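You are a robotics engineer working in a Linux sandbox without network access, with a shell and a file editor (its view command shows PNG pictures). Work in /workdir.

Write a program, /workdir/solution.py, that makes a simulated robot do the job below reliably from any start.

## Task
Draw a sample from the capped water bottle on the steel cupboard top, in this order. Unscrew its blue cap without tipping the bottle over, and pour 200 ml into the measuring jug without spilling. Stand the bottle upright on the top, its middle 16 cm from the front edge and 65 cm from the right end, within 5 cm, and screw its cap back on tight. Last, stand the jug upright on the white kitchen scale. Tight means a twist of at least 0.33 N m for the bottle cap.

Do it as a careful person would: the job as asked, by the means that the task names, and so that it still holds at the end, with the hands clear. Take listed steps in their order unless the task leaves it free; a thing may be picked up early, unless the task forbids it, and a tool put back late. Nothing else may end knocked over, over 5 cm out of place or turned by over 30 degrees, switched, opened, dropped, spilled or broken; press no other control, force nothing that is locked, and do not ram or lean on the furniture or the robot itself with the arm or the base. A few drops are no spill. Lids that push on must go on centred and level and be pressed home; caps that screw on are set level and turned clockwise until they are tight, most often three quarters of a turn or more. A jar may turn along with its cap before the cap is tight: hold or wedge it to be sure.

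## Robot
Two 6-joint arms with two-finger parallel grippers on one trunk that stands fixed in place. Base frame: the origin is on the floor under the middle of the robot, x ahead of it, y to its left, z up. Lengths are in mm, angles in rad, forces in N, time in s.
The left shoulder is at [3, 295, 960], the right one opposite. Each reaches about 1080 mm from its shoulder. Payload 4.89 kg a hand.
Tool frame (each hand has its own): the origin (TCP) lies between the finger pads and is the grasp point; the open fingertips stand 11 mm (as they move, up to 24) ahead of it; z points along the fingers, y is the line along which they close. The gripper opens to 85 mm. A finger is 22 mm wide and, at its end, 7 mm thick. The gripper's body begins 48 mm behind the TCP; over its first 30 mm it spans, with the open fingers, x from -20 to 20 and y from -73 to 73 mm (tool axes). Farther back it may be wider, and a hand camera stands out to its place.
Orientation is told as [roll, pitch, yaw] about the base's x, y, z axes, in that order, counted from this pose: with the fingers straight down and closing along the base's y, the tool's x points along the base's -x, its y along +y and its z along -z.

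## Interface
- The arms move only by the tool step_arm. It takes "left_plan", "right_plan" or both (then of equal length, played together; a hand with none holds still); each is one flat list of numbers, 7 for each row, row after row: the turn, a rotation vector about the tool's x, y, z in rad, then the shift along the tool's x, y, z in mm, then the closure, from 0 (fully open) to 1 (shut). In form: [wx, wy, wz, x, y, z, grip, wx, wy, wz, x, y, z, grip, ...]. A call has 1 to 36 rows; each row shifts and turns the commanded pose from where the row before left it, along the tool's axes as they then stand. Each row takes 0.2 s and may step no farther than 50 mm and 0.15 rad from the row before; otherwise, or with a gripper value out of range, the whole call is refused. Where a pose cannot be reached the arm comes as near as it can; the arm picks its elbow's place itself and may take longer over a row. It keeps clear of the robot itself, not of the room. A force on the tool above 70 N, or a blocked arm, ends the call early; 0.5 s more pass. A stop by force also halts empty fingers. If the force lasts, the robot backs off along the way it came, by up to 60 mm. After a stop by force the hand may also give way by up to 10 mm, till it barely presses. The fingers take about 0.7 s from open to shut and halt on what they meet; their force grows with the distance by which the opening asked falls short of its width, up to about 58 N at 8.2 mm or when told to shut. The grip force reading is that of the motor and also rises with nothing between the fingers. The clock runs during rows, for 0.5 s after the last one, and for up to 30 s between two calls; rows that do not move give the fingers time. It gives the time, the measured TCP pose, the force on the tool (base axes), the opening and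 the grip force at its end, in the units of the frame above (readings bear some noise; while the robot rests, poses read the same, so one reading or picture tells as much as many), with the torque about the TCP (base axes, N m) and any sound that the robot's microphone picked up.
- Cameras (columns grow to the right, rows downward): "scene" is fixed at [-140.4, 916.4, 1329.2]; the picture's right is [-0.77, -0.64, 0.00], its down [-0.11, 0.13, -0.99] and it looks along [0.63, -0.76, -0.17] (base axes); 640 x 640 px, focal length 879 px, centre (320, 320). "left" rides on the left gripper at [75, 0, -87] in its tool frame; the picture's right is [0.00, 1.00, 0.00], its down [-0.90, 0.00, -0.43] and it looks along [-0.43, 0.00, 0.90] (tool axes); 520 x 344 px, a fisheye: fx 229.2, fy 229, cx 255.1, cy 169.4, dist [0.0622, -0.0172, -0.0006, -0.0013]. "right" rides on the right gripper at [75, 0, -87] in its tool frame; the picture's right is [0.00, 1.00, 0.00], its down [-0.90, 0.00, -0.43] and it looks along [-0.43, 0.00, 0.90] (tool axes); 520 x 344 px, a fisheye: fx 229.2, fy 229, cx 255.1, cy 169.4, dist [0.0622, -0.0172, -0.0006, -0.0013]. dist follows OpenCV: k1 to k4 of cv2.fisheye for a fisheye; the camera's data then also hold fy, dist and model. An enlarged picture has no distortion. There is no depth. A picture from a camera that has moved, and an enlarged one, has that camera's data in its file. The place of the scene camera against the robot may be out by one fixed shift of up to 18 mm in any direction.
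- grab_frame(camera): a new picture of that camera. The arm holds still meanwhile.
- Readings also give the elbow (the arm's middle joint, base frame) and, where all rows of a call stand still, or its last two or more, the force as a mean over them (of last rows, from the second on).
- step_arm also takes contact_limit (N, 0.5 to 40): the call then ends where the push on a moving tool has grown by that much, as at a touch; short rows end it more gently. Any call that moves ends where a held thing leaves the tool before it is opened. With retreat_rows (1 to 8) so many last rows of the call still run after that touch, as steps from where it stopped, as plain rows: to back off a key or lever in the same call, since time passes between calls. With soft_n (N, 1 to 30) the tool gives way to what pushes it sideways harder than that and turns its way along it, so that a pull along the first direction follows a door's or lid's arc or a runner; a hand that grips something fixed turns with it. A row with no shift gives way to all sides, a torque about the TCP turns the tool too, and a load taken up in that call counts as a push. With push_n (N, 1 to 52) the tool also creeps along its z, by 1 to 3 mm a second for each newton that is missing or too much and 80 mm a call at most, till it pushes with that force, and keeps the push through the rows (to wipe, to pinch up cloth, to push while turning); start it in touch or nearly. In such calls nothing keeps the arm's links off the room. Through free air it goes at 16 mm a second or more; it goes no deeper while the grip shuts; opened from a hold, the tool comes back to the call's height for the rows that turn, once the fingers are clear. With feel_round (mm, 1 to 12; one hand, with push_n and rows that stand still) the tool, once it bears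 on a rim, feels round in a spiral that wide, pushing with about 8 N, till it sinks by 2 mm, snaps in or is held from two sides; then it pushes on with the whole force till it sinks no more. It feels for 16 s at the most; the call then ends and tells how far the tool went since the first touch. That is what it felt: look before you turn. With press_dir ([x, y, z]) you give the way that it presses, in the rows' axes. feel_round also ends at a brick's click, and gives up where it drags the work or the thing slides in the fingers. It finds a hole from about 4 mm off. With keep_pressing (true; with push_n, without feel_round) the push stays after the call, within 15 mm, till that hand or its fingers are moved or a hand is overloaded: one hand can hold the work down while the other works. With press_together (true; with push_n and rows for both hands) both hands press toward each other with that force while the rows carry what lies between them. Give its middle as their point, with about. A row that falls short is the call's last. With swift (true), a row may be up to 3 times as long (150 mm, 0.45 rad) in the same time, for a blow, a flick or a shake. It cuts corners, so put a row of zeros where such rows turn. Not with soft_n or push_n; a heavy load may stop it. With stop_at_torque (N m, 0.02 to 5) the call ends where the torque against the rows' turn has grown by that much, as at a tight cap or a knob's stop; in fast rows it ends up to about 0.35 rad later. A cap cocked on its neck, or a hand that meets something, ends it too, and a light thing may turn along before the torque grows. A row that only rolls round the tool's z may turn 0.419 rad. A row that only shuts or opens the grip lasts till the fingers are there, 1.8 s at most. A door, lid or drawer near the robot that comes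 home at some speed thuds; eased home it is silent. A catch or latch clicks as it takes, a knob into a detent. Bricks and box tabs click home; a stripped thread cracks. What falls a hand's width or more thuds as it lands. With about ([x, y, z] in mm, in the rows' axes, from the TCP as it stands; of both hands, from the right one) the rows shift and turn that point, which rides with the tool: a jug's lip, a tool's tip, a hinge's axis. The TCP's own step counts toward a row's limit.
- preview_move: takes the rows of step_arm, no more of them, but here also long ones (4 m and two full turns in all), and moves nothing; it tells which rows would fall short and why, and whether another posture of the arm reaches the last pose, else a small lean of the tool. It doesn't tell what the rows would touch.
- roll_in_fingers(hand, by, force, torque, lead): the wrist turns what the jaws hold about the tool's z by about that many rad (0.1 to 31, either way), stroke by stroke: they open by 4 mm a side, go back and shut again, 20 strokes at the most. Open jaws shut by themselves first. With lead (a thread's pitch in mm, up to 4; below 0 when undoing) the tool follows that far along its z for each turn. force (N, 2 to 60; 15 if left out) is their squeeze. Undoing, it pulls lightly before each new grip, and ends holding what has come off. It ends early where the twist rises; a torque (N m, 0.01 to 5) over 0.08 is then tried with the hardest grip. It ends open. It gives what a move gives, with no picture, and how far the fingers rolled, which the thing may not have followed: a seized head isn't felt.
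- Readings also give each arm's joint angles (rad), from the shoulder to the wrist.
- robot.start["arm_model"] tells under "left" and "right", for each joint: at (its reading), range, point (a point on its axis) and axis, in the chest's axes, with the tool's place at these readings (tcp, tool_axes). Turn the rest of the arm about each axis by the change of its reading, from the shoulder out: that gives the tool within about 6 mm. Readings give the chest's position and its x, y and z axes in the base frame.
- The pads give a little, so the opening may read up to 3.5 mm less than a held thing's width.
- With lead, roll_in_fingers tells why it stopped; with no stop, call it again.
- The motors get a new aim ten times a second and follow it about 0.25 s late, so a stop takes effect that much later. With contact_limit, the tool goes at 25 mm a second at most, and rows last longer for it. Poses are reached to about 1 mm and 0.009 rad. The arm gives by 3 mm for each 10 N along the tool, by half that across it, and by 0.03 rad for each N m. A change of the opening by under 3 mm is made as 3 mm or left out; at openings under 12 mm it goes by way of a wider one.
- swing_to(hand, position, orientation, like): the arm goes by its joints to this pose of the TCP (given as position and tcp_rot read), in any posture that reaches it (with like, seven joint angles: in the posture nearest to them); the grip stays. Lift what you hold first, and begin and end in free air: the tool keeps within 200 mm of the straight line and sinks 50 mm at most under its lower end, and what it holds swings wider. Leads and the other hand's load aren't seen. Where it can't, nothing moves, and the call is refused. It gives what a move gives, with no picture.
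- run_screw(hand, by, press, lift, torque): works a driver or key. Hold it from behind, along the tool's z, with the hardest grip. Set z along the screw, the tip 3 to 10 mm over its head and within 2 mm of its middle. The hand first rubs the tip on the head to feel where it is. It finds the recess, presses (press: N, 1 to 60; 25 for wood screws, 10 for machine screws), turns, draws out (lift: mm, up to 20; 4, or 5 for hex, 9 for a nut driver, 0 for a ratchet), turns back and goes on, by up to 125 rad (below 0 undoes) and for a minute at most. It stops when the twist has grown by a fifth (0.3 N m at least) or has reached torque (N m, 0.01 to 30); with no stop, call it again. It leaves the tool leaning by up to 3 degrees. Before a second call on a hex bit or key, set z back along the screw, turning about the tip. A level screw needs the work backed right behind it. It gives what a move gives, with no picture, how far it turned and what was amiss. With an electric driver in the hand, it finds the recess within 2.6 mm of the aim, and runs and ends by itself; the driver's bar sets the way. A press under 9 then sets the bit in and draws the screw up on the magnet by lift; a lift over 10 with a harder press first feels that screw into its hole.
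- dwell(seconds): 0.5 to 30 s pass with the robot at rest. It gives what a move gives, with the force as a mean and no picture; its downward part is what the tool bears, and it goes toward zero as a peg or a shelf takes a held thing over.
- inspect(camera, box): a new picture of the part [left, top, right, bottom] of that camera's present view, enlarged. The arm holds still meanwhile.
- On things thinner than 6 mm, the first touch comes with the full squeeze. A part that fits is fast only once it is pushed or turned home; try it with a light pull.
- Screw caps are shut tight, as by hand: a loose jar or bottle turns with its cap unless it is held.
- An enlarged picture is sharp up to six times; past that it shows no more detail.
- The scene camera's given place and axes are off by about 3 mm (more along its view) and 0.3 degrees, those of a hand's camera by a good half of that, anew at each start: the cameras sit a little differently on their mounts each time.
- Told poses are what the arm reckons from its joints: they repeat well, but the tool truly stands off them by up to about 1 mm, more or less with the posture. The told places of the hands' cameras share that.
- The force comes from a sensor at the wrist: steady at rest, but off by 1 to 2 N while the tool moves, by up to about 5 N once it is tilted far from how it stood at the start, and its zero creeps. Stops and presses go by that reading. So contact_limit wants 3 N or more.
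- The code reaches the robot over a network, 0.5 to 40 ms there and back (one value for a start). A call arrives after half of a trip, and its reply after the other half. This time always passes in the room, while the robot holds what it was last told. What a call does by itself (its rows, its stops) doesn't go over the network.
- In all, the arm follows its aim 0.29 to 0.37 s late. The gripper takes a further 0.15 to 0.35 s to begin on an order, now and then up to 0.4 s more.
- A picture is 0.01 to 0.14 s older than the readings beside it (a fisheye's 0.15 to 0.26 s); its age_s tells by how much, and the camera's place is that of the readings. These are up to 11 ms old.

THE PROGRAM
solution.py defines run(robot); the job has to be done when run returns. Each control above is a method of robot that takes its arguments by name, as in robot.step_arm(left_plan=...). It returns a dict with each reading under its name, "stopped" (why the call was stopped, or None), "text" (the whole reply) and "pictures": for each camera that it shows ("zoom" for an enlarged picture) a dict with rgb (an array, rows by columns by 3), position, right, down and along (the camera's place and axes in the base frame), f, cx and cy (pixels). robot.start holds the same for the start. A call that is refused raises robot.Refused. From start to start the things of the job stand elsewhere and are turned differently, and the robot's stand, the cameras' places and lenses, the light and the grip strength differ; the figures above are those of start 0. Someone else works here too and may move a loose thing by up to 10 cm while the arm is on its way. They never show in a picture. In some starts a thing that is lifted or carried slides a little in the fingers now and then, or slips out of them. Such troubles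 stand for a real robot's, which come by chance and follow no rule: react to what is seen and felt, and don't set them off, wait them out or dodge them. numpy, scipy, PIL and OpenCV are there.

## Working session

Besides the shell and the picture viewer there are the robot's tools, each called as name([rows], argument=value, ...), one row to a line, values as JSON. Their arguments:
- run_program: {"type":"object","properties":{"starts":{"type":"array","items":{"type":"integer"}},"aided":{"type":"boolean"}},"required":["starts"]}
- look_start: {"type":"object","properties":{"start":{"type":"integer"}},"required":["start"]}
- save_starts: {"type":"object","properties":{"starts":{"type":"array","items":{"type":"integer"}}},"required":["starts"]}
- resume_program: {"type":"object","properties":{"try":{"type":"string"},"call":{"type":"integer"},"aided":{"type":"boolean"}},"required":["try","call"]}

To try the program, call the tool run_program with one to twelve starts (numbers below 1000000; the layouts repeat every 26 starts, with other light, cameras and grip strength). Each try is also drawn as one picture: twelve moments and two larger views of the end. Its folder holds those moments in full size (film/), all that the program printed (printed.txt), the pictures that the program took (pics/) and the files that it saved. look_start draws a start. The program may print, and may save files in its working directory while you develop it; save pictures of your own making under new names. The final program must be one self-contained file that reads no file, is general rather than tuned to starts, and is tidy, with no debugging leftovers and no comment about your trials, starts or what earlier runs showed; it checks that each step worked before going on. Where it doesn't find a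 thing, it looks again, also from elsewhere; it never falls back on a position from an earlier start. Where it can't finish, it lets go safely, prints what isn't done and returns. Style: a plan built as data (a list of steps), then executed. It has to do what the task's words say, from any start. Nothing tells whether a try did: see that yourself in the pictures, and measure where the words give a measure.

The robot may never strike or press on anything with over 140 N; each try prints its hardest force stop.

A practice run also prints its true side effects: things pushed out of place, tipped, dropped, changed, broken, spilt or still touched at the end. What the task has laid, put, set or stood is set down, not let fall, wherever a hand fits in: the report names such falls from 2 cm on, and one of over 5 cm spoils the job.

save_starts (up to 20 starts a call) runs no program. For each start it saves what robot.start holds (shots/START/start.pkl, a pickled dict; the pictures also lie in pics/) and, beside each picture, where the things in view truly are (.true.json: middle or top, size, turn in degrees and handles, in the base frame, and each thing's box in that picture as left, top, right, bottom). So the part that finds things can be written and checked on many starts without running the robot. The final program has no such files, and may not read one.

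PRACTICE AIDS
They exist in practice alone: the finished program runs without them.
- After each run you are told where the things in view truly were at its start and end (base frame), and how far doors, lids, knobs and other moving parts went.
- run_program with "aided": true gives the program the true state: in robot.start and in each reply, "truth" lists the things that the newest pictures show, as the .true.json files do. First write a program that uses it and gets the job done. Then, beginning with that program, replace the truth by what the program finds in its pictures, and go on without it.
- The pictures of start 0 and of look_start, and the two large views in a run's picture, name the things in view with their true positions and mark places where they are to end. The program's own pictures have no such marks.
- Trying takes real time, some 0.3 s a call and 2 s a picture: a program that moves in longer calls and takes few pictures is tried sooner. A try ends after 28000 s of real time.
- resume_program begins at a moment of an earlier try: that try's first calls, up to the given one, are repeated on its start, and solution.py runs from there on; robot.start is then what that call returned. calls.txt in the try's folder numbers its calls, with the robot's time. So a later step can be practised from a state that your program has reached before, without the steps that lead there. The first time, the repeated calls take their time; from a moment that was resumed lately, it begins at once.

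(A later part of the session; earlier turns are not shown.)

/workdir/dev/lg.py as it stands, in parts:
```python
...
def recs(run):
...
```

```bash
cd /workdir; cat dev/p3_steps.py
```

```text
# -------------------------------------------------------------------- the job

RIGHT_PARK = Pose(np.array([470.0, -430.0, 1320.0]), pointing(0, 90, 180))
LEFT_LEVEL = Pose(np.array([490.0, 190.0, 1250.0]), pointing(-30))
LEFT_LEVEL_JOINTS = (0, -0.4, 0, 2.0, 0, -1.0, 0)
LEFT_DIPPED = Pose(np.array([600.0, 230.0, 1250.0]), pointing(-20, 50, 180))
LEFT_DIPPED_JOINTS = (0, 0, 0, 1.5, 2.0, 1.5, 0)
WORK_AREA = np.array([830.0, 0.0, TOP_Z + 70])
OVERVIEW_EYES = ([560, -170, 1440], [640, -20, 1440], [600, -330, 1400])
BOTTLE_GRIP_GAP = 43.0
FINGERTIPS = 23.0
CAP_GRIP_Z = CAP_TOP_Z - CAP_HEIGHT + FINGERTIPS - 1
CAP_LOOK_ROLLS = (-90, 90)
RIM_GRIP_GAP = 40.0
RIM_GRIP_DEPTH = 8.0


@dataclass(frozen=True)
class Hold:
    """Where the held bottle's foot and axis lie in the tool's axes."""
    foot: np.ndarray
    axis: np.ndarray

    def tool_pose(self, height, place, yaw, tilt=0.0, spin=0.0):
        """The tool pose that puts the point at this height of the bottle's axis at the place."""
        axes = turn(heading(yaw), tilt) @ pointing(yaw + spin) @ turn_onto(self.axis, AHEAD)
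        return Pose(place - axes @ (self.foot + height * self.axis), axes)

    def balls(self, tool):
        return bottle_balls(tool.to_base(self.foot), tool.axes @ self.axis)

    def tilt(self, tool):
        return lean(tool.axes @ self.axis)


PLAIN_HOLD = Hold(-WAIST_Z * AHEAD, AHEAD)


@dataclass(frozen=True)
class Pouring:
    """A way to tilt the held bottle with its mouth over the jug."""
    hold: Hold
    jug: Standing
    yaw: float
    spin: float
    short: float

    def pose(self, tilt):
        """The lowest pose at this tilt that keeps the hand and the bottle off the jug."""
        aim = self.jug.foot - self.short * heading(bearing(self.jug.foot - ARM_BASES["left"]))
        aim = aim - 6 * np.cross(heading(self.yaw), UP)
        tool = self.hold.tool_pose(MOUTH_Z, aim + UP * (JUG_HEIGHT + 35), self.yaw, tilt, self.spin)
        balls = np.vstack([self.hold.balls(tool), hand_balls("left", tool, True, 50)])
        raised = 0
        while clearance(balls + [0, 0, raised, 0], jug_posts(self.jug)) < 13:
            raised += 2
        return tool.raised(raised)


class Job:
    def __init__(self, robot):
        self.link = Link(robot)
        self.left = Arm(self.link, "left")
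        self.right = Arm(self.link, "right")
        self.corner = self.bottle = self.jug = self.scale = None
        self.hold = PLAIN_HOLD

    def survey(self):
        self.right.move(RIGHT_PARK)
        self.corner = find_corner(self.right.picture())
        self.left.swing(LEFT_LEVEL, LEFT_LEVEL_JOINTS)
        views = []
        for eye in OVERVIEW_EYES[:2]:
            self.right.move(self.right.viewing(np.array(eye, float), WORK_AREA))
            views.append(self.right.close_up(WORK_AREA, 330))
        self.bottle = find_bottle(views)
        self.jug = find_jug(views, TOP_Z)
        self.scale = find_scale([self.right.picture()])
        self.right.move(self.right.viewing(self.jug.foot + [-230, -130, 480], self.jug.foot + UP * 110))
        self.jug = find_jug([self.right.close_up(self.jug.foot + UP * 110, 150)], TOP_Z)
        self.right.move(RIGHT_PARK.shifted([60, 130, 0]))

    def grasp_at(self, foot):
        """The level grasp at the waist of a bottle standing there that best avoids the jug."""
        def merit(yaw):
            grasp = PLAIN_HOLD.tool_pose(0, foot, yaw)
            room = min(clearance(hand_balls("left", grasp.backed(back), True, FULL_GAP), jug_posts(self.jug))
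                       for back in (0, 50, 100, 150))
            return min(room, 50) - 0.2 * abs(yaw + 30)
        return PLAIN_HOLD.tool_pose(0, foot, max(range(-50, 21, 5), key=merit))

    def take_bottle(self):
        self.left.set_jaws(FULL_GAP)
        for _ in range(5):
            grasp = self.grasp_at(self.bottle.foot)
            self.left.move(grasp.backed(150).at_height(self.left.pose.position[2]), grasp.backed(150))
            seen = find_bottle([self.left.picture()], self.bottle)
            moved, self.bottle = apart(seen.foot, self.bottle.foot) > 15, seen
            if moved:
                continue
            grasp = Pose(self.bottle.foot + UP * WAIST_Z, grasp.axes)
            self.left.move(grasp.backed(65), speed=80)
            seen = find_bottle([self.left.picture()], self.bottle)
            moved, self.bottle = apart(seen.foot, self.bottle.foot) > 8, seen
            if moved:
                self.left.move(grasp.backed(150), speed=80)
                continue
            grasp = Pose(self.bottle.foot + UP * WAIST_Z, grasp.axes)
            self.left.move(grasp, speed=50, exact=True)
            self.empty_load = self.left.load()
            self.left.set_jaws(BOTTLE_GRIP_GAP)
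            self.hold = find_hold(self.left.picture(), self.left.pose, PLAIN_HOLD)
            return
        raise Trouble("the bottle keeps moving")

    def over_neck(self, foot, height, roll=0):
        return Pose(foot + UP * height, pointing(bearing(foot - ARM_BASES["right"]) - 10, 90, 180 + roll))

    def centre_over(self, foot, height, finder):
        found = []
        for roll in CAP_LOOK_ROLLS:
            self.right.move(self.over_neck(foot, height), self.over_neck(foot, height, roll))
            found.append(finder(self.right.close_up(foot + UP * MOUTH_Z, 45), foot))
        return np.mean(found, axis=0)

    def unscrew_cap(self):
        foot = self.bottle.foot
        self.right.set_jaws(56)
        self.right.move(self.over_neck(foot, 305))
        foot = self.centre_over(foot, 295, find_cap)
        self.right.move(self.over_neck(foot, 280), exact=True)
        self.right.move(self.over_neck(foot, CAP_GRIP_Z), speed=30, exact=True)
        reply = self.link.call("roll_in_fingers", hand="right", by=-15, force=30, lead=-CAP_LEAD, torque=1.5)
        print(reply["stopped"], reply["fingers rolled"])
        self.right.closure = 1.0
        self.right.close_up(self.right.pose.to_base([0, 0, 15]), 32)
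        try:
            self.right.move(self.right.pose.raised(30), speed=30)
            self.left.picture()
            self.put_cap_down()
        except Slipped as e:
            print("SLIP", e, self.right.pose.position)
            self.after_slip()

    def after_slip(self):
        self.right.load(3)
        self.right.set_jaws(56)
        self.right.move(self.right.pose.at_height(1230))
        self.unroll()
        for eye in OVERVIEW_EYES:
            self.right.move(self.right.viewing(np.array(eye, float), self.cap_spot))
            self.right.picture()
            self.right.close_up(self.cap_spot, 300)
        print("cap now", _T["bottle cap"])

    def unroll(self):
        angle = np.degrees(self.right.reading("joint angles")[-1])
        self.right.move(self.right.pose.rolled(-angle / 2), self.right.pose.rolled(-angle), spin=40)

    @property
    def cap_spot(self):
        return self.corner.pose.to_base([235, 545, 0])

    def put_cap_down(self):
        self.unroll()
        down = self.over_neck(self.cap_spot, FINGERTIPS)
        self.right.move(down.at_height(self.right.pose.position[2]), speed=80)
        self.right.move(down.raised(8), speed=80)
        self.right.close_up(self.right.pose.to_base([0, 0, 15]), 32)
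        print("cap down", self.right.feel(down.raised(-8), 4), self.right.pose.position - down.position, self.right.gap)
        self.right.set_jaws(56)
        self.right.move(down.raised(60), speed=60)
        self.right.close_up(self.cap_spot + UP * 7, 45)
        self.right.move(down.raised(290))

    def pick_up_cap(self):
        self.right.move(self.over_neck(self.cap_spot, 310))
        self.right.picture()
        foot, tilt = find_loose_cap(self.right.close_up(self.cap_spot, 200))
        if tilt > 10 or foot[0] < 540:
            raise Trouble(f"cap lies badly {foot} {tilt}")
        self.right.move(self.over_neck(foot, 310))
        self.right.move(self.over_neck(foot, 90))
        self.right.close_up(foot + UP * 7, 45)
        self.right.move(self.over_neck(foot, 90, 60))
        foot, tilt = find_loose_cap(self.right.close_up(foot + UP * 7, 45))
        self.right.move(self.over_neck(foot, 50), exact=True)
        self.right.move(self.over_neck(foot, FINGERTIPS + 2), speed=30, exact=True)
        self.right.set_jaws(0)
        self.right.close_up(self.right.pose.to_base([0, 0, 15]), 32)
        print("cap gap", self.right.gap)
        self.right.move(self.over_neck(foot, 285), speed=80)

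    def look_at_jug(self):
        target = self.jug.foot + UP * 110
        self.right.move(self.right.viewing(at_height(self.jug.foot + [-270, -230, 0], 1350), target))
        return find_jug([self.right.close_up(target, 190)], TOP_Z, self.jug)

    def plan_pouring(self, first_tilt, last_tilt):
        def merit(way):
            poses = [way.pose(tilt) for tilt in (first_tilt, last_tilt)]
            slack = min(wrist("left", pose, True)[1] for pose in poses)
            return (3 * min(slack, 20) - 0.3 * poses[1].position[2] - 0.5 * way.spin - 0.7 * way.short
                    - 0.3 * abs(way.yaw + 10))
        ways = [Pouring(self.hold, self.jug, yaw, spin, short)
                for yaw in range(-40, 21, 10) for spin in (0, 12, 24) for short in (0, 15)]
        return max(ways, key=merit)

    def pour(self):
        self.jug = self.look_at_jug()
        self.left.picture()
        self.left.move(self.left.pose.raised(15), speed=25)
        print("weight", self.left.load() - self.empty_load)
        self.hold = find_hold(self.left.picture(), self.left.pose, self.hold)
        high = self.left.pose.at_height(TOP_Z + JUG_HEIGHT + 25 + WAIST_Z)
        self.left.move(high, speed=80)
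        stage = np.array([730.0, 130.0, TOP_Z + 310])
        views = []
        for tilt in (0, 25, 45):
            self.left.move(self.hold.tool_pose(WAIST_Z, stage, -15, tilt), speed=80, spin=15)
            self.left.load()
            views.append((self.left.picture(), self.left.pose))
        print("weight", self.left.load() - self.empty_load)
        volume = find_volume(views, self.hold)
        ready = 58
        last = tilt_keeping(volume - SAMPLE_ML)
        for _ in range(4):
            way = self.plan_pouring(ready, last)
            print("way", way.yaw, way.spin, way.short, [wrist("left", way.pose(t), True)[1] for t in (ready, last)])
            over = way.pose(ready)
            self.left.move(over.backed(60).raised(40), speed=80, spin=12)
            self.left.move(over, speed=50, spin=12)
            self.hold = find_hold(self.left.picture(), self.left.pose, self.hold)
            seen = self.look_at_jug()
            moved, self.jug = apart(seen.foot, self.jug.foot) > 10, seen
            if not moved:
                break
        for part in (0.5, 0.85, 1.0):
            tilt = tilt_keeping(volume - part * SAMPLE_ML)
            now = self.hold.tilt(self.left.pose)
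            onset = tilt_keeping(volume) - 1
            if now < onset:
                self.left.move(way.pose(onset), speed=30, spin=4)
            self.left.move(way.pose(tilt), speed=10, spin=0.9, exact=True)
            print("flow", [round(self.left.load(4.0), 2) for _ in range(3)], self.hold.tilt(self.left.pose), tilt)
            self.left.picture()
        for tilt in (78, 70, 60):
            self.left.move(way.pose(tilt), speed=40, spin=10)
            self.left.load()
            self.left.picture()
        self.left.move(self.left.pose.raised(50), speed=80)
        self.left.move(self.hold.tool_pose(WAIST_Z, stage, -15, 45), speed=80, spin=15)
        self.left.move(self.hold.tool_pose(WAIST_Z, stage, -15, 0), speed=80, spin=15)
        print("weight", self.left.load() - self.empty_load)

    def set_bottle_down(self, foot):
        grasp = self.grasp_at(foot)
        yaw = bearing(grasp.axes[:, 2])
        down = self.hold.tool_pose(0, foot, yaw)
        self.left.move(down.at_height(self.left.pose.position[2]), speed=80)
        self.left.move(down.raised(15), speed=80)
        self.hold = find_hold(self.left.picture(), self.left.pose, self.hold)
        down = self.hold.tool_pose(0, foot, yaw)
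        self.left.move(down.raised(7), speed=30, exact=True)
        print("touched", self.left.feel(down.raised(-8), 4), self.left.pose.position - down.position)
        self.left.set_jaws(70)
        self.left.move(grasp, speed=20, exact=True)
        self.left.set_jaws(BOTTLE_GRIP_GAP)
        self.hold = find_hold(self.left.picture(), self.left.pose, PLAIN_HOLD)
        self.bottle = Standing(foot)

    @property
    def place(self):
        return self.corner.pose.to_base([PLACE_FROM_FRONT, PLACE_FROM_RIGHT, 0])

    def cap_slack(self, foot):
        return wrist("right", self.over_neck(foot, 310), False)[1]

    def bring_bottle_into_reach(self):
        if self.cap_slack(self.bottle.foot) > 3:
            return
        spots = [self.corner.pose.to_base([x, y, 0]) for x in range(100, 220, 20) for y in range(700, 800, 20)]
        spots = [spot for spot in spots if self.cap_slack(spot) > 15 and apart(spot, self.place) > PLACE_TOLERANCE + 20]
        self.left.move(self.left.pose.raised(15), speed=25)
        self.hold = find_hold(self.left.picture(), self.left.pose, self.hold)
        self.set_bottle_down(min(spots, key=lambda spot: apart(spot, self.bottle.foot)))

    def stand_bottle(self):
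        self.jug = self.look_at_jug()
        self.right.move(RIGHT_PARK.shifted([60, 100, 0]))
        self.hold = find_hold(self.left.picture(), self.left.pose, self.hold)
        self.set_bottle_down(self.place)

    def screw_cap_on(self):
        foot = self.bottle.foot
        self.right.move(self.over_neck(foot, 310))
        foot = self.centre_over(foot, 295, find_mouth)
        self.right.move(self.over_neck(foot, 310))
        for _ in range(3):
            try:
                self.pick_up_cap()
                self.right.move(self.over_neck(foot, 285), speed=80)
                self.right.move(self.over_neck(foot, CAP_GRIP_Z + 22), speed=40, exact=True)
                self.right.close_up(self.right.pose.to_base([0, 0, 25]), 45)
                self.left.picture()
                print("touched", self.right.feel(self.over_neck(foot, CAP_GRIP_Z - 6), 5), self.right.pose.position)
                break
            except Slipped as e:
                print("SLIP", e, self.right.pose.position)
                self.after_slip()
        self.right.set_jaws(44)
        self.right.move(self.over_neck(foot, CAP_GRIP_Z + 4), speed=20, exact=True)
        self.right.close_up(foot + UP * MOUTH_Z, 45)
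        self.left.picture()
        reply = self.link.call("roll_in_fingers", hand="right", by=15, force=30, lead=CAP_LEAD, torque=0.55)
        print(reply["stopped"], reply["fingers rolled"], self.right.pose.position, self.right.reading("joint angles")[-1])
        self.right.set_jaws(44)
        self.unroll()
        before = self.right.reading("torque")[2]
        self.right.set_jaws(0)
        twists = []
        for _ in range(12):
            self.right.play([[0, 0, 0.06, 0, 0, 0], np.zeros(6), np.zeros(6)])
            twists.append(round(self.right.reading("torque")[2] - before, 2))
            if twists[-1] > 0.5:
                break
        print("twist", twists, self.right.gap)
        self.right.set_jaws(56)
        self.right.move(self.right.pose.raised(55), speed=60)
        self.right.picture()
        self.left.picture()

    def let_go_of_bottle(self):
        self.right.move(RIGHT_PARK)
        self.left.set_jaws(FULL_GAP)
        self.left.move(self.left.pose.backed(150), speed=70)
        find_bottle([self.left.picture()], self.bottle)
        self.left.move(self.left.pose.at_height(LEFT_LEVEL.position[2]), LEFT_LEVEL)
        self.left.swing(LEFT_DIPPED, LEFT_DIPPED_JOINTS)

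    def rim_grasp(self):
        """The pinch of the jug's wall that is in reach and best avoids the spout, the handle and the bottle."""
        def grasp(angle, side, dip):
            along = heading(angle + side)
            axes = turn(np.cross(UP, heading(angle)), 2.4) @ pointing(bearing(along), dip, 180)
            return Pose(self.jug.foot + (JUG_RIM_RADIUS - 1) * heading(angle) + UP * (JUG_HEIGHT - RIM_GRIP_DEPTH), axes)

        def merit(choice):
            angle, side, dip = choice
            pose = grasp(*choice)
            from_handle = abs(wrapped(angle - self.jug.yaw))
            slack = min(wrist("left", pose.raised(up), False)[1] for up in (0, 50))
            balls = hand_balls("left", pose, False, RIM_GRIP_GAP, fingers=False)
            room = min(clearance(balls[1:], jug_posts(self.jug)), clearance(balls, bottle_posts(self.bottle)) - 15)
            return (4 * min(slack, 15) + 3 * min(room, 12) + 2 * min(from_handle - 40, 130 - from_handle, 8)
                    - 0.25 * abs(wrapped(angle + side + 20)) - 0.4 * abs(dip - 55))
        choices = [(angle, side, dip) for angle in range(0, 360, 10) for side in (-90, 90)
                   for dip in (70, 55, 45, 36, 28) if -100 <= wrapped(angle + side) <= 50]
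        best = max(choices, key=merit)
        print("rim grasp", best, merit(best), wrist("left", grasp(*best), False)[1])
        return grasp(*best)

    def take_jug(self):
        self.jug = self.look_at_jug()
        self.scale = find_scale([self.right.picture()])
        self.left.set_jaws(RIM_GRIP_GAP)
        for _ in range(5):
            grasp = self.rim_grasp()
            self.left.move(grasp.raised(110).shifted(-60 * heading(bearing(grasp.position - ARM_BASES["left"]))))
            self.left.move(grasp.raised(45), speed=80)
            self.left.picture()
            seen = self.look_at_jug()
            moved, self.jug = apart(seen.foot, self.jug.foot) > 8, seen
            if moved:
                self.left.move(self.left.pose.raised(60).shifted([-60, 20, 0]))
                continue
            print("touched", self.left.feel(grasp, 5, speed=20))
            self.left.picture()
            self.empty_load = self.left.load()
            self.left.set_jaws(0)
            print("gap", self.left.gap, self.left.reading("gripper_force"))
            return

    def stand_jug_on_scale(self):
        start = self.left.pose
        self.jug = self.look_at_jug()
        in_hand = start.to_local(self.jug.foot)
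        self.left.move(start.raised(38), speed=30)
        print("weight", self.left.load() - self.empty_load, self.left.gap)
        self.left.picture()
        self.right.close_up(self.jug.foot + UP * 130, 190)
        axes = turn(UP, wrapped(-20 - bearing(start.axes[:, 2]))) @ start.axes
        down = Pose(self.scale.foot + UP * SCALE_HEIGHT - axes @ in_hand, axes)
        self.left.move(down.raised(20), speed=60, spin=15)
        self.left.picture()
        self.right.move(self.right.viewing(np.array([560.0, -140.0, 1380.0]), self.scale.foot + UP * 60))
        self.right.close_up(self.scale.foot + UP * 60, 220)
        print("touched", self.left.feel(down.raised(-10), 4), self.left.pose.position - down.position)
        self.left.set_jaws(RIM_GRIP_GAP)
        self.left.move(self.left.pose.raised(60), speed=50)
        self.left.move(self.left.viewing(self.scale.foot + [-190, 170, 400], self.scale.foot + [0, 70, 20]))
        self.right.close_up(self.scale.foot + UP * 60, 220)
        self.left.close_up(self.scale.foot + [0, 100, 18], 70)


PLAN = [
    ("find the things on the top", Job.survey),
    ("take hold of the bottle", Job.take_bottle),
    ("bring the cap into the right hand's reach", Job.bring_bottle_into_reach),
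    ("unscrew the cap", Job.unscrew_cap),
    ("pour the sample into the jug", Job.pour),
    ("stand the bottle on its place", Job.stand_bottle),
    ("screw the cap on tight", Job.screw_cap_on),
    ("let go of the bottle", Job.let_go_of_bottle),
    ("take hold of the jug", Job.take_jug),
    ("stand the jug on the scale", Job.stand_jug_on_scale),
]


def run(robot):
    job = Job(robot)
    for index, (what, step) in enumerate(PLAN):
        try:
            print("==", what, job.link.readings["time_s"])
            step(job)
        except Trouble as trouble:
            print(f"Could not {what}: {trouble}")
            print("Not done: " + "; ".join(name for name, _ in PLAN[index:]))
            return
    print("The job is done.")
```

```bash
cd /workdir/dev; for f in log.py aid.py exp.py lg.py slip.py grips.py mont.py cam.py; do echo "### $f"; cat $f; done; ls /workdir/tries* | head -80
```

```text
### log.py

# ---- development logging
import json as _json, sys as _sys
_T={}; _LOG=open('log.jsonl','w'); _call=Link.call
def _logged(self,control,**k):
    r=_call(self,control,**k)
    for t in (r.get('truth') or []): _T[t['name']]=t
    f=_sys._getframe(1); st=[]
    while f:
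        st.append(f'{f.f_code.co_name}:{f.f_lineno}'); f=f.f_back
        if f and f.f_code.co_name=='run': break
    rec={a:b for a,b in r.items() if a not in('text','pictures','arm_model') and 'chest' not in a and not isinstance(b,dict)}
    rec.update(control=control,stack=st[::-1],args={a:b for a,b in k.items() if 'plan' not in a},pics=list(r.get('pictures') or []))
    rec['extra']=[l for l in r['text'].split('\n') if not l.startswith(('left_','right_','chest','time_s','left joints','right joints','taken')) and 'it has an f' not in l]
    _LOG.write(_json.dumps(rec,default=lambda o:np.asarray(o).tolist())+'\n'); _LOG.flush()
    return r
Link.call=_logged
### aid.py

_run=run
def run(robot):
    for t in robot.start['truth']: _T[t['name']]=t
    _run(robot)
def _st(n,z=TOP_Z): t=_T[n]; return Standing(at_height(t.get('centre') or t['top'],z),t['yaw'])
def find_corner(p): return Standing(_st('packing cupboard top').foot+[-302,-700,0])
def find_bottle(v,near=None): return _st('capped water bottle')
def find_jug(v,z,near=None): return _st('measuring jug',z)
def find_scale(v,near=None): return _st('kitchen scale pan')
def find_hold(p,tool,near): return PLAIN_HOLD
def find_cap(v,foot): return _st('bottle cap').foot
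def find_mouth(v,foot): return _st('capped water bottle').foot
def find_volume(v,hold): return 460.
def find_loose_cap(v): t=_T['bottle cap']; return at_height(t['centre'],TOP_Z),t['tilt']
### exp.py

def resumed(robot):
    st=dict(robot.start); pics={}
    r=robot.dwell(seconds=0.5); st.update(r)
    for c in ('left','right'):
        g=robot.grab_frame(camera=c); pics.update(g['pictures'])
        for t in g.get('truth') or []: _T[t['name']]=t
    st['pictures']=pics; robot.start=st
    job=Job(robot)
    return job
### lg.py
import json,sys,glob,numpy as np
def recs(run):
    run=str(run)
    if '_' in run: n,s=run.split('_'); d=f'/workdir/runs/{int(n):03d}_start{s}'
    else: d=glob.glob(f'/workdir/runs/{int(run):03d}_*')[0]
    R=[json.loads(l) for l in open(d+'/log.jsonl')]
    P=sorted(glob.glob(d+'/pics/*.png'))[3:]; k=0
    for r in R:
        r['files']=P[k:k+len(r['pics'])]; k+=len(r['pics'])
    return d,R
if __name__=='__main__':
    d,R=recs(sys.argv[1]); a=int(sys.argv[2]); b=int(sys.argv[3]) if len(sys.argv)>3 else None; h=sys.argv[4] if len(sys.argv)>4 else 'right'
    for i,r in list(enumerate(R,1))[a:b]:
        st=[s for s in r['stack'] if s.split(':')[0] not in('play','travel','call','<listcomp>','enlarged')][-2:]
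        if r['control'] in('grab_frame','inspect'): print(i,r['control'],st,[f.split('/')[-1] for f in r['files']]); continue
        print(i,r.get('time_s'),r['control'],st,r.get(h+'_position'),r.get(h+'_tcp_rot'),'F',r.get(h+'_force'),'gap',r.get(h+'_finger_gap'),r.get(h+'_gripper_force'),r.get(h+'_joint angles') if len(sys.argv)>5 else '',r['extra'])
### slip.py
import sys,numpy as np
from lg import recs
from scipy.spatial.transform import Rotation as Ro
FD=np.diag([-1.,1,-1])
def pose(st,h): return np.array(st[h+'_position']),Ro.from_euler('xyz',st[h+'_tcp_rot']).as_matrix()@FD
if __name__=='__main__':
  for run in sys.argv[1:]:
    d,R=recs(run); st={}; last={}; print('=====',run)
    for i,r in enumerate(R,1):
        st.update({k:v for k,v in r.items() if v is not None})
        ex=[e for e in r['extra'] if 'heard' in e or 'left the' in e]
        if ex: print(i,ex,r['stack'][-4:])
        for t in r.get('truth') or []:
            n=t['name']
            if n not in('capped water bottle','measuring jug','bottle cap'): continue
            c=np.array(t['centre']); held=None
            for h in ('left','right'):
                if h+'_position' not in st: continue
                p,A=pose(st,h)
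                if st[h+'_gripper_force']>12 and np.linalg.norm(c-p)<(30 if 'cap'==n[-3:] else 100 if 'jug' in n else 45) and (h=='right')==(n[-3:]=='cap'): held=(h,(c-p)@A)
            v=held[1] if held else c
            key=(held is not None)
            if n not in last or last[n][0]!=key or np.linalg.norm(last[n][1]-v)>(1.8 if key else 3):
                if n=='bottle cap' and not key and 'left_gripper_force' in st and st['left_gripper_force']>12 and st['right_gripper_force']<12: continue
                print(i,st['time_s'],n,'HELD' if key else 'at',v.round(1),'yaw',t['yaw'],'tilt',t.get('tilt'),[s.split(':')[0] for s in r['stack']][1:3]); last[n]=(key,v)
### grips.py
import sys
from lg import recs
for run in sys.argv[1:]:
    d,R=recs(run); last=None; print('==',run)
    for i,r in enumerate(R,1):
        if r.get('left_finger_gap') is None: continue
        v=(r['left_finger_gap'],r['left_gripper_force'],r['right_finger_gap'],r['right_gripper_force'])
        if last is None or abs(v[1]-last[1])>2.5 or abs(v[3]-last[3])>8:
            print(i,r['time_s'],[s.split(':')[0] for s in r['stack']][:3],r['control'],v,r['left_torque'],r['right_torque'],r['right_force'],r['extra']); last=v
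### mont.py
import sys
from PIL import Image, ImageDraw
def mont(files,out,cols=3,w=None):
    ims=[Image.open(f).convert('RGB') if isinstance(f,str) else Image.fromarray(f) for f in files]
    if w: ims=[i.resize((w,round(i.height*w/i.width)),Image.LANCZOS) for i in ims]
    W=max(i.width for i in ims); rows=[ims[k:k+cols] for k in range(0,len(ims),cols)]
    H=[max(i.height for i in r) for r in rows]
    im=Image.new('RGB',(W*min(cols,len(ims)),sum(H))); y=0;k=0
    for r,h in zip(rows,H):
        for j,i in enumerate(r):
            im.paste(i,(j*W,y))
            if isinstance(files[k],str): ImageDraw.Draw(im).text((j*W+3,y+3),'/'.join(files[k].split('/')[-3::2]),fill=(255,0,0))
            k+=1
        y+=h
    im.save(out)
if __name__=='__main__':
    mont(sys.argv[4:],sys.argv[1],int(sys.argv[2]),int(sys.argv[3]) or None)
### cam.py
import json, numpy as np, cv2
from PIL import Image
def load(f):
    d=json.load(open(f.replace('.png','.json')))
    for k in ('position','right','down','along','dist'):
        if k in d: d[k]=np.array(d[k],float)
    d['rgb']=np.array(Image.open(f).convert('RGB')); return d
def proj(c,P):
    v=(np.asarray(P,float)-c['position'])@np.c_[c['right'],c['down'],c['along']]
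    if 'dist' in c:
        r=np.hypot(v[...,0],v[...,1])+1e-9; t=np.arctan2(r,v[...,2]); k=c['dist']
        s=t*(1+k[0]*t**2+k[1]*t**4+k[2]*t**6+k[3]*t**8)/r
    else: s=1/v[...,2]
    return np.stack([c['cx']+c['f']*v[...,0]*s,c['cy']+c.get('fy',c['f'])*v[...,1]*s],-1)
def warp(c,P):
    uv=proj(c,P).astype(np.float32); return cv2.remap(c['rgb'],uv[...,0],uv[...,1],cv2.INTER_LINEAR)
def side(c,xy,half,z0,z1,s=4):
    d=np.r_[np.array(xy)-c['position'][:2],0]; d/=np.linalg.norm(d); r=np.cross(d,[0,0,1])
    U,Z=np.meshgrid(np.arange(-half,half,1/s),np.arange(z1,z0,-1/s))
    im=warp(c,np.r_[xy,0]+U[...,None]*r+Z[...,None]*np.array([0,0,1])).copy()
    for z in range(int(np.ceil(z0/10)*10),z1,10):
        y=int((z1-z)*s); cv2.line(im,(0,y),(12,y),(255,255,0)); cv2.putText(im,str(z-900),(14,y+4),0,.35,(255,255,0))
    for u in range(-int(half//10)*10,half,10):
        x=int((u+half)*s); cv2.line(im,(x,0),(x,10),(255,255,0)); cv2.putText(im,str(u),(x-8,22),0,.35,(255,255,0))
    return imls: cannot access '/workdir/tries*': No such file or directory
```

```bash
cd /workdir; ls runs; ls runs/013_start7; ls runs/013_start7/pics | head -100; cd dev; python - <<'E'
from lg import recs
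d,R=recs('13_7')
for i,r in enumerate(R,1):
    if r['files']: print(i,r['control'],[s for s in r['stack'] if s.split(':')[0] not in('play','travel','call','<listcomp>','enlarged')],[f.split('/')[-1] for f in r['files']])
E
nproc; free -g; python -V
```

```text
003_start2
004_start2
005_start2
006_start2
007_start2
008_start0
009_start0
010_start0
011_start0
011_start1
011_start3
011_start4
012_start1
012_start5
012_start6
013_start10
013_start11
013_start12
013_start13
013_start16
013_start18
013_start20
013_start21
013_start22
013_start7
013_start8
013_start9
014_start11
015_start11
016_start11
017_start11
018_start22
019_start22
calls.txt
film
film.png
log.jsonl
pics
printed.txt
solution.py
000_left.json
000_left.png
000_right.json
000_right.png
000_scene.json
000_scene.png
002_right.json
002_right.png
007_zoom.json
007_zoom.png
010_zoom.json
010_zoom.png
011_right.json
011_right.png
013_zoom.json
013_zoom.png
018_left.json
018_left.png
021_left.json
021_left.png
026_left.json
026_left.png
031_zoom.json
031_zoom.png
034_zoom.json
034_zoom.png
042_zoom.json
042_zoom.png
044_left.json
044_left.png
050_zoom.json
050_zoom.png
054_zoom.json
054_zoom.png
058_zoom.json
058_zoom.png
059_left.json
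059_left.png
062_left.json
062_left.png
067_left.json
067_left.png
071_left.json
071_left.png
074_left.json
074_left.png
079_left.json
079_left.png
081_zoom.json
081_zoom.png
091_left.json
091_left.png
097_left.json
097_left.png
105_left.json
105_left.png
108_left.json
108_left.png
111_left.json
111_left.png
114_left.json
114_left.png
121_zoom.json
121_zoom.png
124_left.json
124_left.png
127_left.json
127_left.png
134_left.json
134_left.png
137_zoom.json
137_zoom.png
140_zoom.json
140_zoom.png
143_right.json
143_right.png
144_zoom.json
144_zoom.png
147_zoom.json
147_zoom.png
149_zoom.json
149_zoom.png
154_zoom.json
154_zoom.png
158_zoom.json
158_zoom.png
159_left.json
159_left.png
164_zoom.json
164_zoom.png
165_left.json
165_left.png
174_right.json
174_right.png
175_left.json
175_left.png
179_left.json
179_left.png
185_zoom.json
185_zoom.png
2 grab_frame ['survey:497', 'picture:411', 'picture:309'] ['002_right.png']
6 inspect ['survey:502', 'close_up:414'] ['007_zoom.png']
8 inspect ['survey:502', 'close_up:414'] ['010_zoom.png']
9 grab_frame ['survey:505', 'picture:411', 'picture:309'] ['011_right.png']
11 inspect ['survey:507', 'close_up:414'] ['013_zoom.png']
15 grab_frame ['take_bottle:524', 'picture:411', 'picture:309'] ['018_left.png']
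17 grab_frame ['take_bottle:530', 'picture:411', 'picture:309'] ['021_left.png']
21 grab_frame ['take_bottle:539', 'picture:411', 'picture:309'] ['026_left.png']
25 inspect ['unscrew_cap:557', 'centre_over:550', 'close_up:414'] ['031_zoom.png']
27 inspect ['unscrew_cap:557', 'centre_over:550', 'close_up:414'] ['034_zoom.png']
33 inspect ['unscrew_cap:563', 'close_up:414'] ['042_zoom.png']
35 grab_frame ['unscrew_cap:566', 'picture:411', 'picture:309'] ['044_left.png']
39 inspect ['unscrew_cap:567', 'put_cap_down:596', 'close_up:414'] ['050_zoom.png']
43 inspect ['unscrew_cap:567', 'put_cap_down:600', 'close_up:414'] ['054_zoom.png']
46 inspect ['pour:637', 'look_at_jug:624', 'close_up:414'] ['058_zoom.png']
47 grab_frame ['pour:638', 'picture:411', 'picture:309'] ['059_left.png']
50 grab_frame ['pour:641', 'picture:411', 'picture:309'] ['062_left.png']
54 grab_frame ['pour:649', 'picture:411', 'picture:309'] ['067_left.png']
57 grab_frame ['pour:649', 'picture:411', 'picture:309'] ['071_left.png']
60 grab_frame ['pour:649', 'picture:411', 'picture:309'] ['074_left.png']
64 grab_frame ['pour:660', 'picture:411', 'picture:309'] ['079_left.png']
66 inspect ['pour:661', 'look_at_jug:624', 'close_up:414'] ['081_zoom.png']
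73 grab_frame ['pour:673', 'picture:411', 'picture:309'] ['091_left.png']
78 grab_frame ['pour:673', 'picture:411', 'picture:309'] ['097_left.png']
84 grab_frame ['pour:673', 'picture:411', 'picture:309'] ['105_left.png']
87 grab_frame ['pour:677', 'picture:411', 'picture:309'] ['108_left.png']
90 grab_frame ['pour:677', 'picture:411', 'picture:309'] ['111_left.png']
93 grab_frame ['pour:677', 'picture:411', 'picture:309'] ['114_left.png']
99 inspect ['stand_bottle:716', 'look_at_jug:624', 'close_up:414'] ['121_zoom.png']
101 grab_frame ['stand_bottle:718', 'picture:411', 'picture:309'] ['124_left.png']
104 grab_frame ['stand_bottle:719', 'set_bottle_down:689', 'picture:411', 'picture:309'] ['127_left.png']
110 grab_frame ['stand_bottle:719', 'set_bottle_down:696', 'picture:411', 'picture:309'] ['134_left.png']
113 inspect ['screw_cap_on:724', 'centre_over:550', 'close_up:414'] ['137_zoom.png']
115 inspect ['screw_cap_on:724', 'centre_over:550', 'close_up:414'] ['140_zoom.png']
118 grab_frame ['screw_cap_on:728', 'pick_up_cap:605', 'picture:411', 'picture:309'] ['143_right.png']
119 inspect ['screw_cap_on:728', 'pick_up_cap:606', 'close_up:414'] ['144_zoom.png']
122 inspect ['screw_cap_on:728', 'pick_up_cap:611', 'close_up:414'] ['147_zoom.png']
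124 inspect ['screw_cap_on:728', 'pick_up_cap:613', 'close_up:414'] ['149_zoom.png']
128 inspect ['screw_cap_on:728', 'pick_up_cap:617', 'close_up:414'] ['154_zoom.png']
132 inspect ['screw_cap_on:731', 'close_up:414'] ['158_zoom.png']
133 grab_frame ['screw_cap_on:732', 'picture:411', 'picture:309'] ['159_left.png']
137 inspect ['screw_cap_on:740', 'close_up:414'] ['164_zoom.png']
138 grab_frame ['screw_cap_on:741', 'picture:411', 'picture:309'] ['165_left.png']
146 grab_frame ['screw_cap_on:757', 'picture:411', 'picture:309'] ['174_right.png']
147 grab_frame ['screw_cap_on:758', 'picture:411', 'picture:309'] ['175_left.png']
151 grab_frame ['let_go_of_bottle:764', 'picture:411', 'picture:309'] ['179_left.png']
156 inspect ['take_jug:791', 'look_at_jug:624', 'close_up:414'] ['185_zoom.png']
157 grab_frame ['take_jug:792', 'picture:411', 'picture:309'] ['186_right.png']
161 grab_frame ['take_jug:798', 'picture:411', 'picture:309'] ['190_left.png']
163 inspect ['take_jug:799', 'look_at_jug:624', 'close_up:414'] ['192_zoom.png']
165 grab_frame ['take_jug:805', 'picture:411', 'picture:309'] ['194_left.png']
169 inspect ['stand_jug_on_scale:813', 'look_at_jug:624', 'close_up:414'] ['199_zoom.png']
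172 grab_frame ['stand_jug_on_scale:817', 'picture:411', 'picture:309'] ['202_left.png']
173 inspect ['stand_jug_on_scale:818', 'close_up:414'] ['203_zoom.png']
175 grab_frame ['stand_jug_on_scale:822', 'picture:411', 'picture:309'] ['205_left.png']
177 inspect ['stand_jug_on_scale:824', 'close_up:414'] ['207_zoom.png']
182 inspect ['stand_jug_on_scale:829', 'close_up:414'] ['213_zoom.png']
183 inspect ['stand_jug_on_scale:830', 'close_up:414'] ['214_zoom.png']
2
               total        used        free      shared  buff/cache   available
Mem:               3           0           3           0           0           3
Swap:              0           0           0
Python 3.13.15
```

```bash
cd /workdir; cat shots/0/pics/*scene*.true.json | python -m json.tool | tr -d ' \n' | head -c 5000; echo; ls shots/0 shots/0/pics
```

```text
{"time_s":0.0,"things":[{"name":"cappedwaterbottle","centre":[752.0,-81.0,1017.0],"size":[65.0,62.0,234.0],"yaw":-71.0,"tilt":0,"foot_top_z":[900.0,1134.0],"box":[265,307,308,452]},{"name":"measuringjug","centre":[996.0,27.0,972.0],"size":[173.0,120.0,145.0],"yaw":-178.0,"tilt":0,"foot_top_z":[900.0,1045.0],"handles":[[916.0,24.0,980.0]],"box":[87,340,172,441]},{"name":"packingcupboardtop","top":[842.0,-100.0,900.0],"size":[1390.0,576.0],"yaw":-90.0},{"name":"kitchenscalepan","top":[665.0,194.0,918.0],"size":[146.0,140.0],"yaw":180.0},{"name":"bottlecap","centre":[752.0,-81.0,1130.0],"size":[32.0,31.0,14.0],"yaw":-71.0,"tilt":0,"foot_top_z":[1123.0,1137.0],"box":[276,297,297,308]}]}
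shots/0:
pics
start.pkl

shots/0/pics:
000_left.json
000_left.png
000_left.true.json
000_right.json
000_right.png
000_right.true.json
000_scene.json
000_scene.png
000_scene.true.json
```

```bash
cd /workdir/dev; P=../runs/013_start7/pics; python mont.py /tmp/a.png 3 600 $P/000_scene.png $P/002_right.png $P/007_zoom.png $P/010_zoom.png $P/011_right.png $P/013_zoom.png $P/018_left.png $P/021_left.png $P/026_left.png; python - <<'E'
from PIL import Image
for n in ('007_zoom','013_zoom','031_zoom'): print(Image.open(f'/workdir/runs/013_start7/pics/{n}.png').size)
E
cat $P/007_zoom.json
```

```text
(520, 520)
(520, 520)
(520, 520)
{"position": [560.8, -169.0, 1439.2], "right": [-0.5326, 0.8463, 0.0008], "down": [0.5575, 0.3501, 0.7528], "along": [0.6367, 0.4015, -0.6583], "f": 372.6, "cx": 262.8, "cy": 377.1, "age_s": 0.17}
```

View /tmp/a.png

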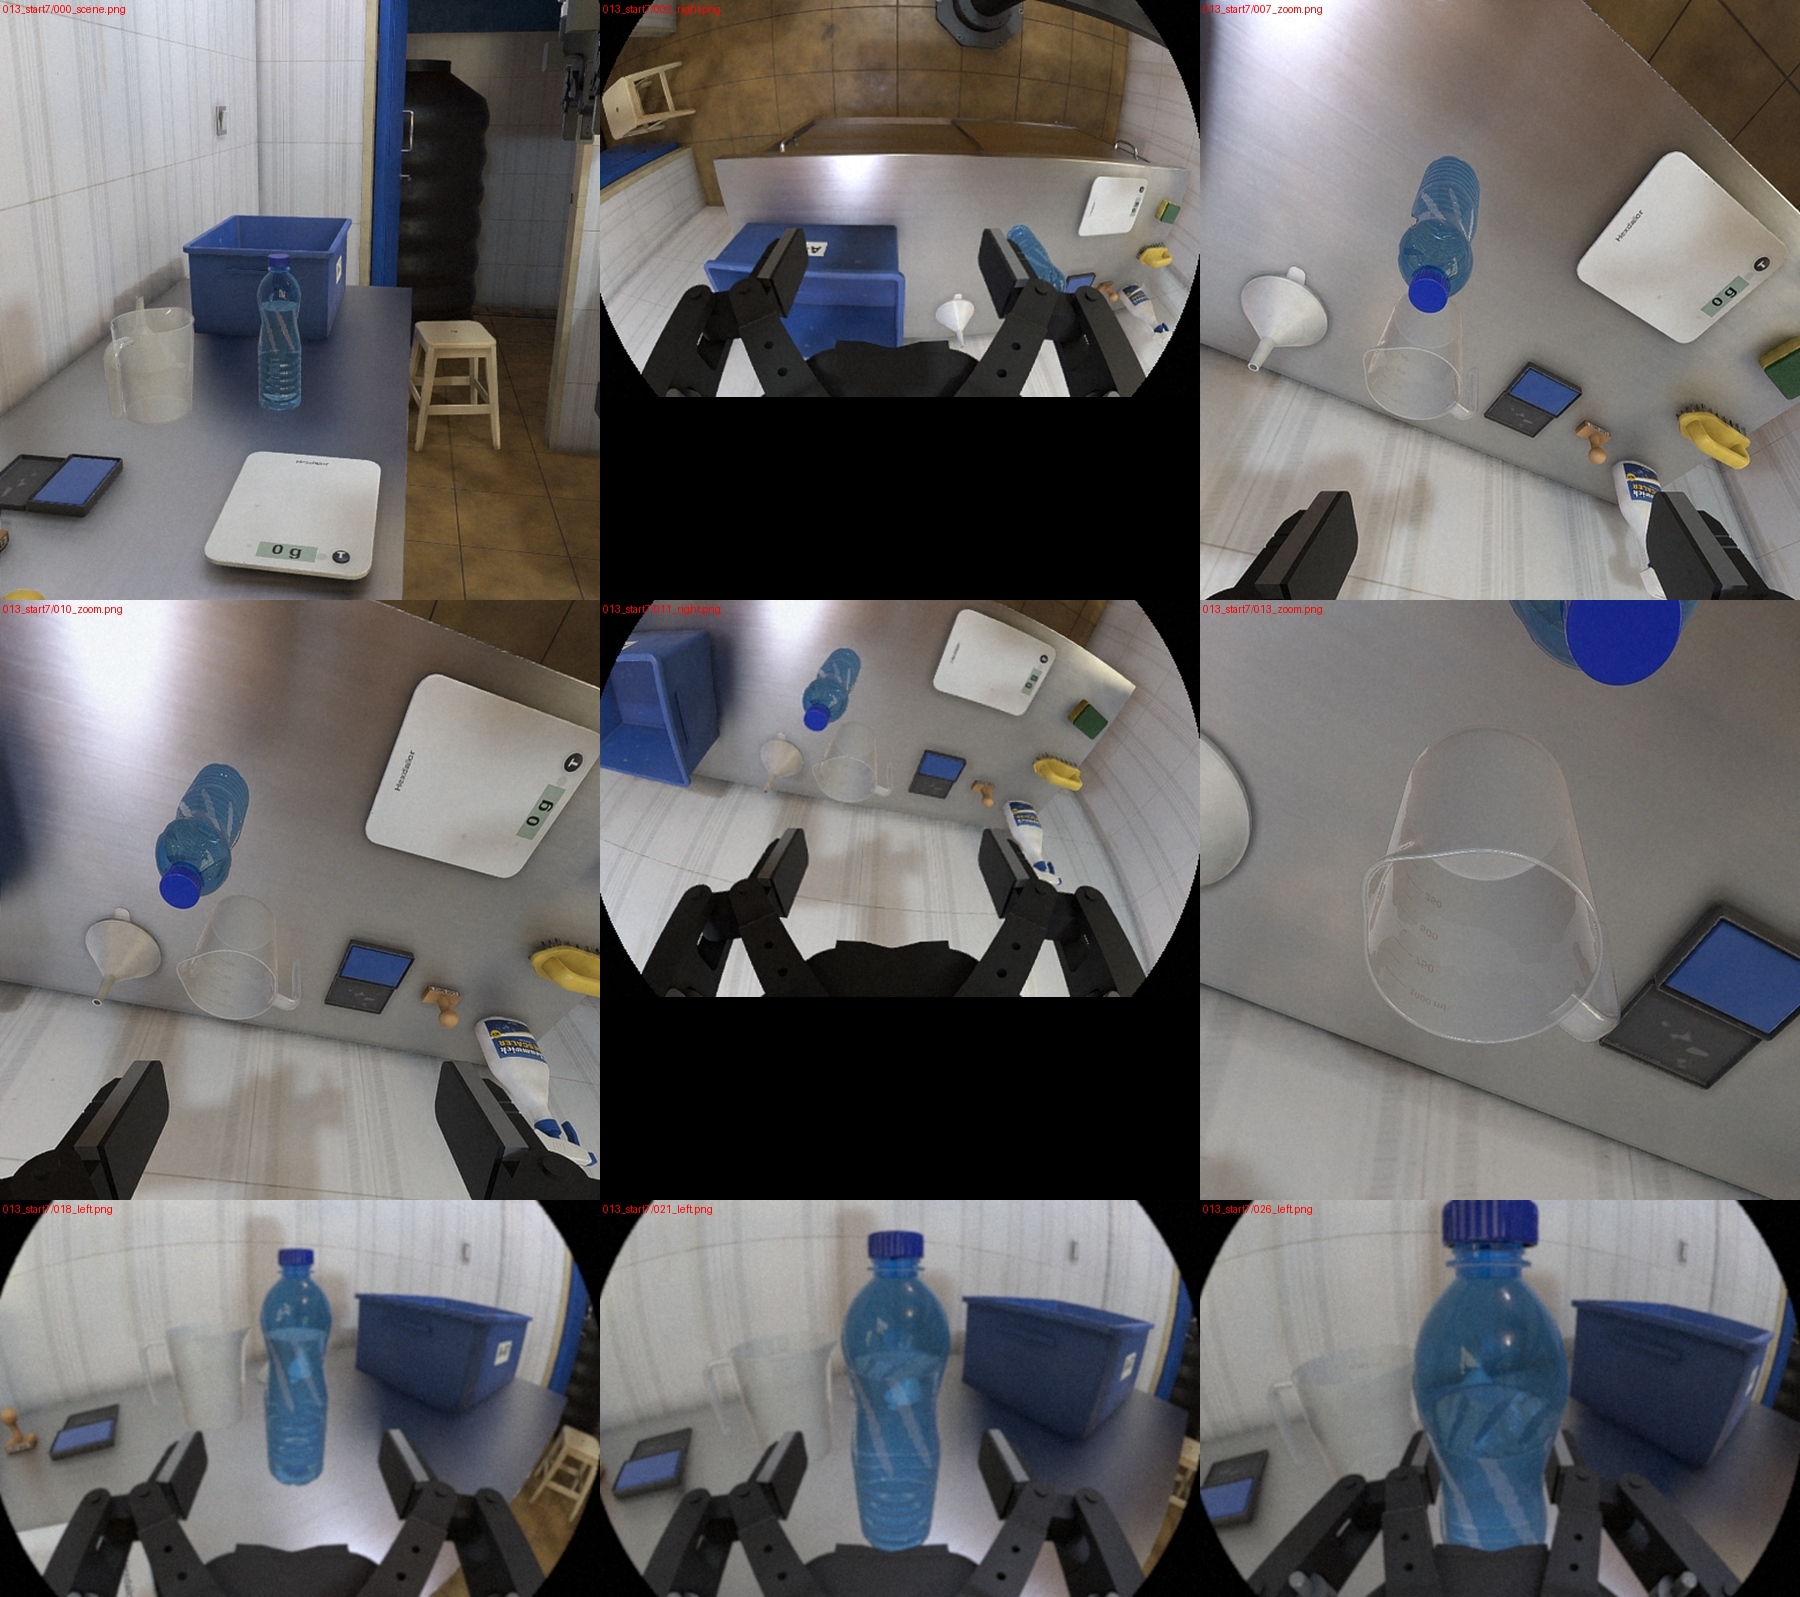

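```bash
cd /workdir/dev; P=../runs/013_start7/pics; python mont.py /tmp/a.png 4 450 $(for n in 031_zoom 034_zoom 042_zoom 050_zoom 054_zoom 137_zoom 140_zoom 144_zoom 147_zoom 154_zoom 158_zoom 164_zoom 058_zoom 081_zoom 121_zoom 185_zoom; do echo $P/$n.png; done); python mont.py /tmp/b.png 4 480 $(for n in 044 059 062 067 071 074 079 091 097 105 108 111 114 124 127 134 159 165 175 179; do echo $P/${n}_left.png; done)
```

```text
(no output)
```

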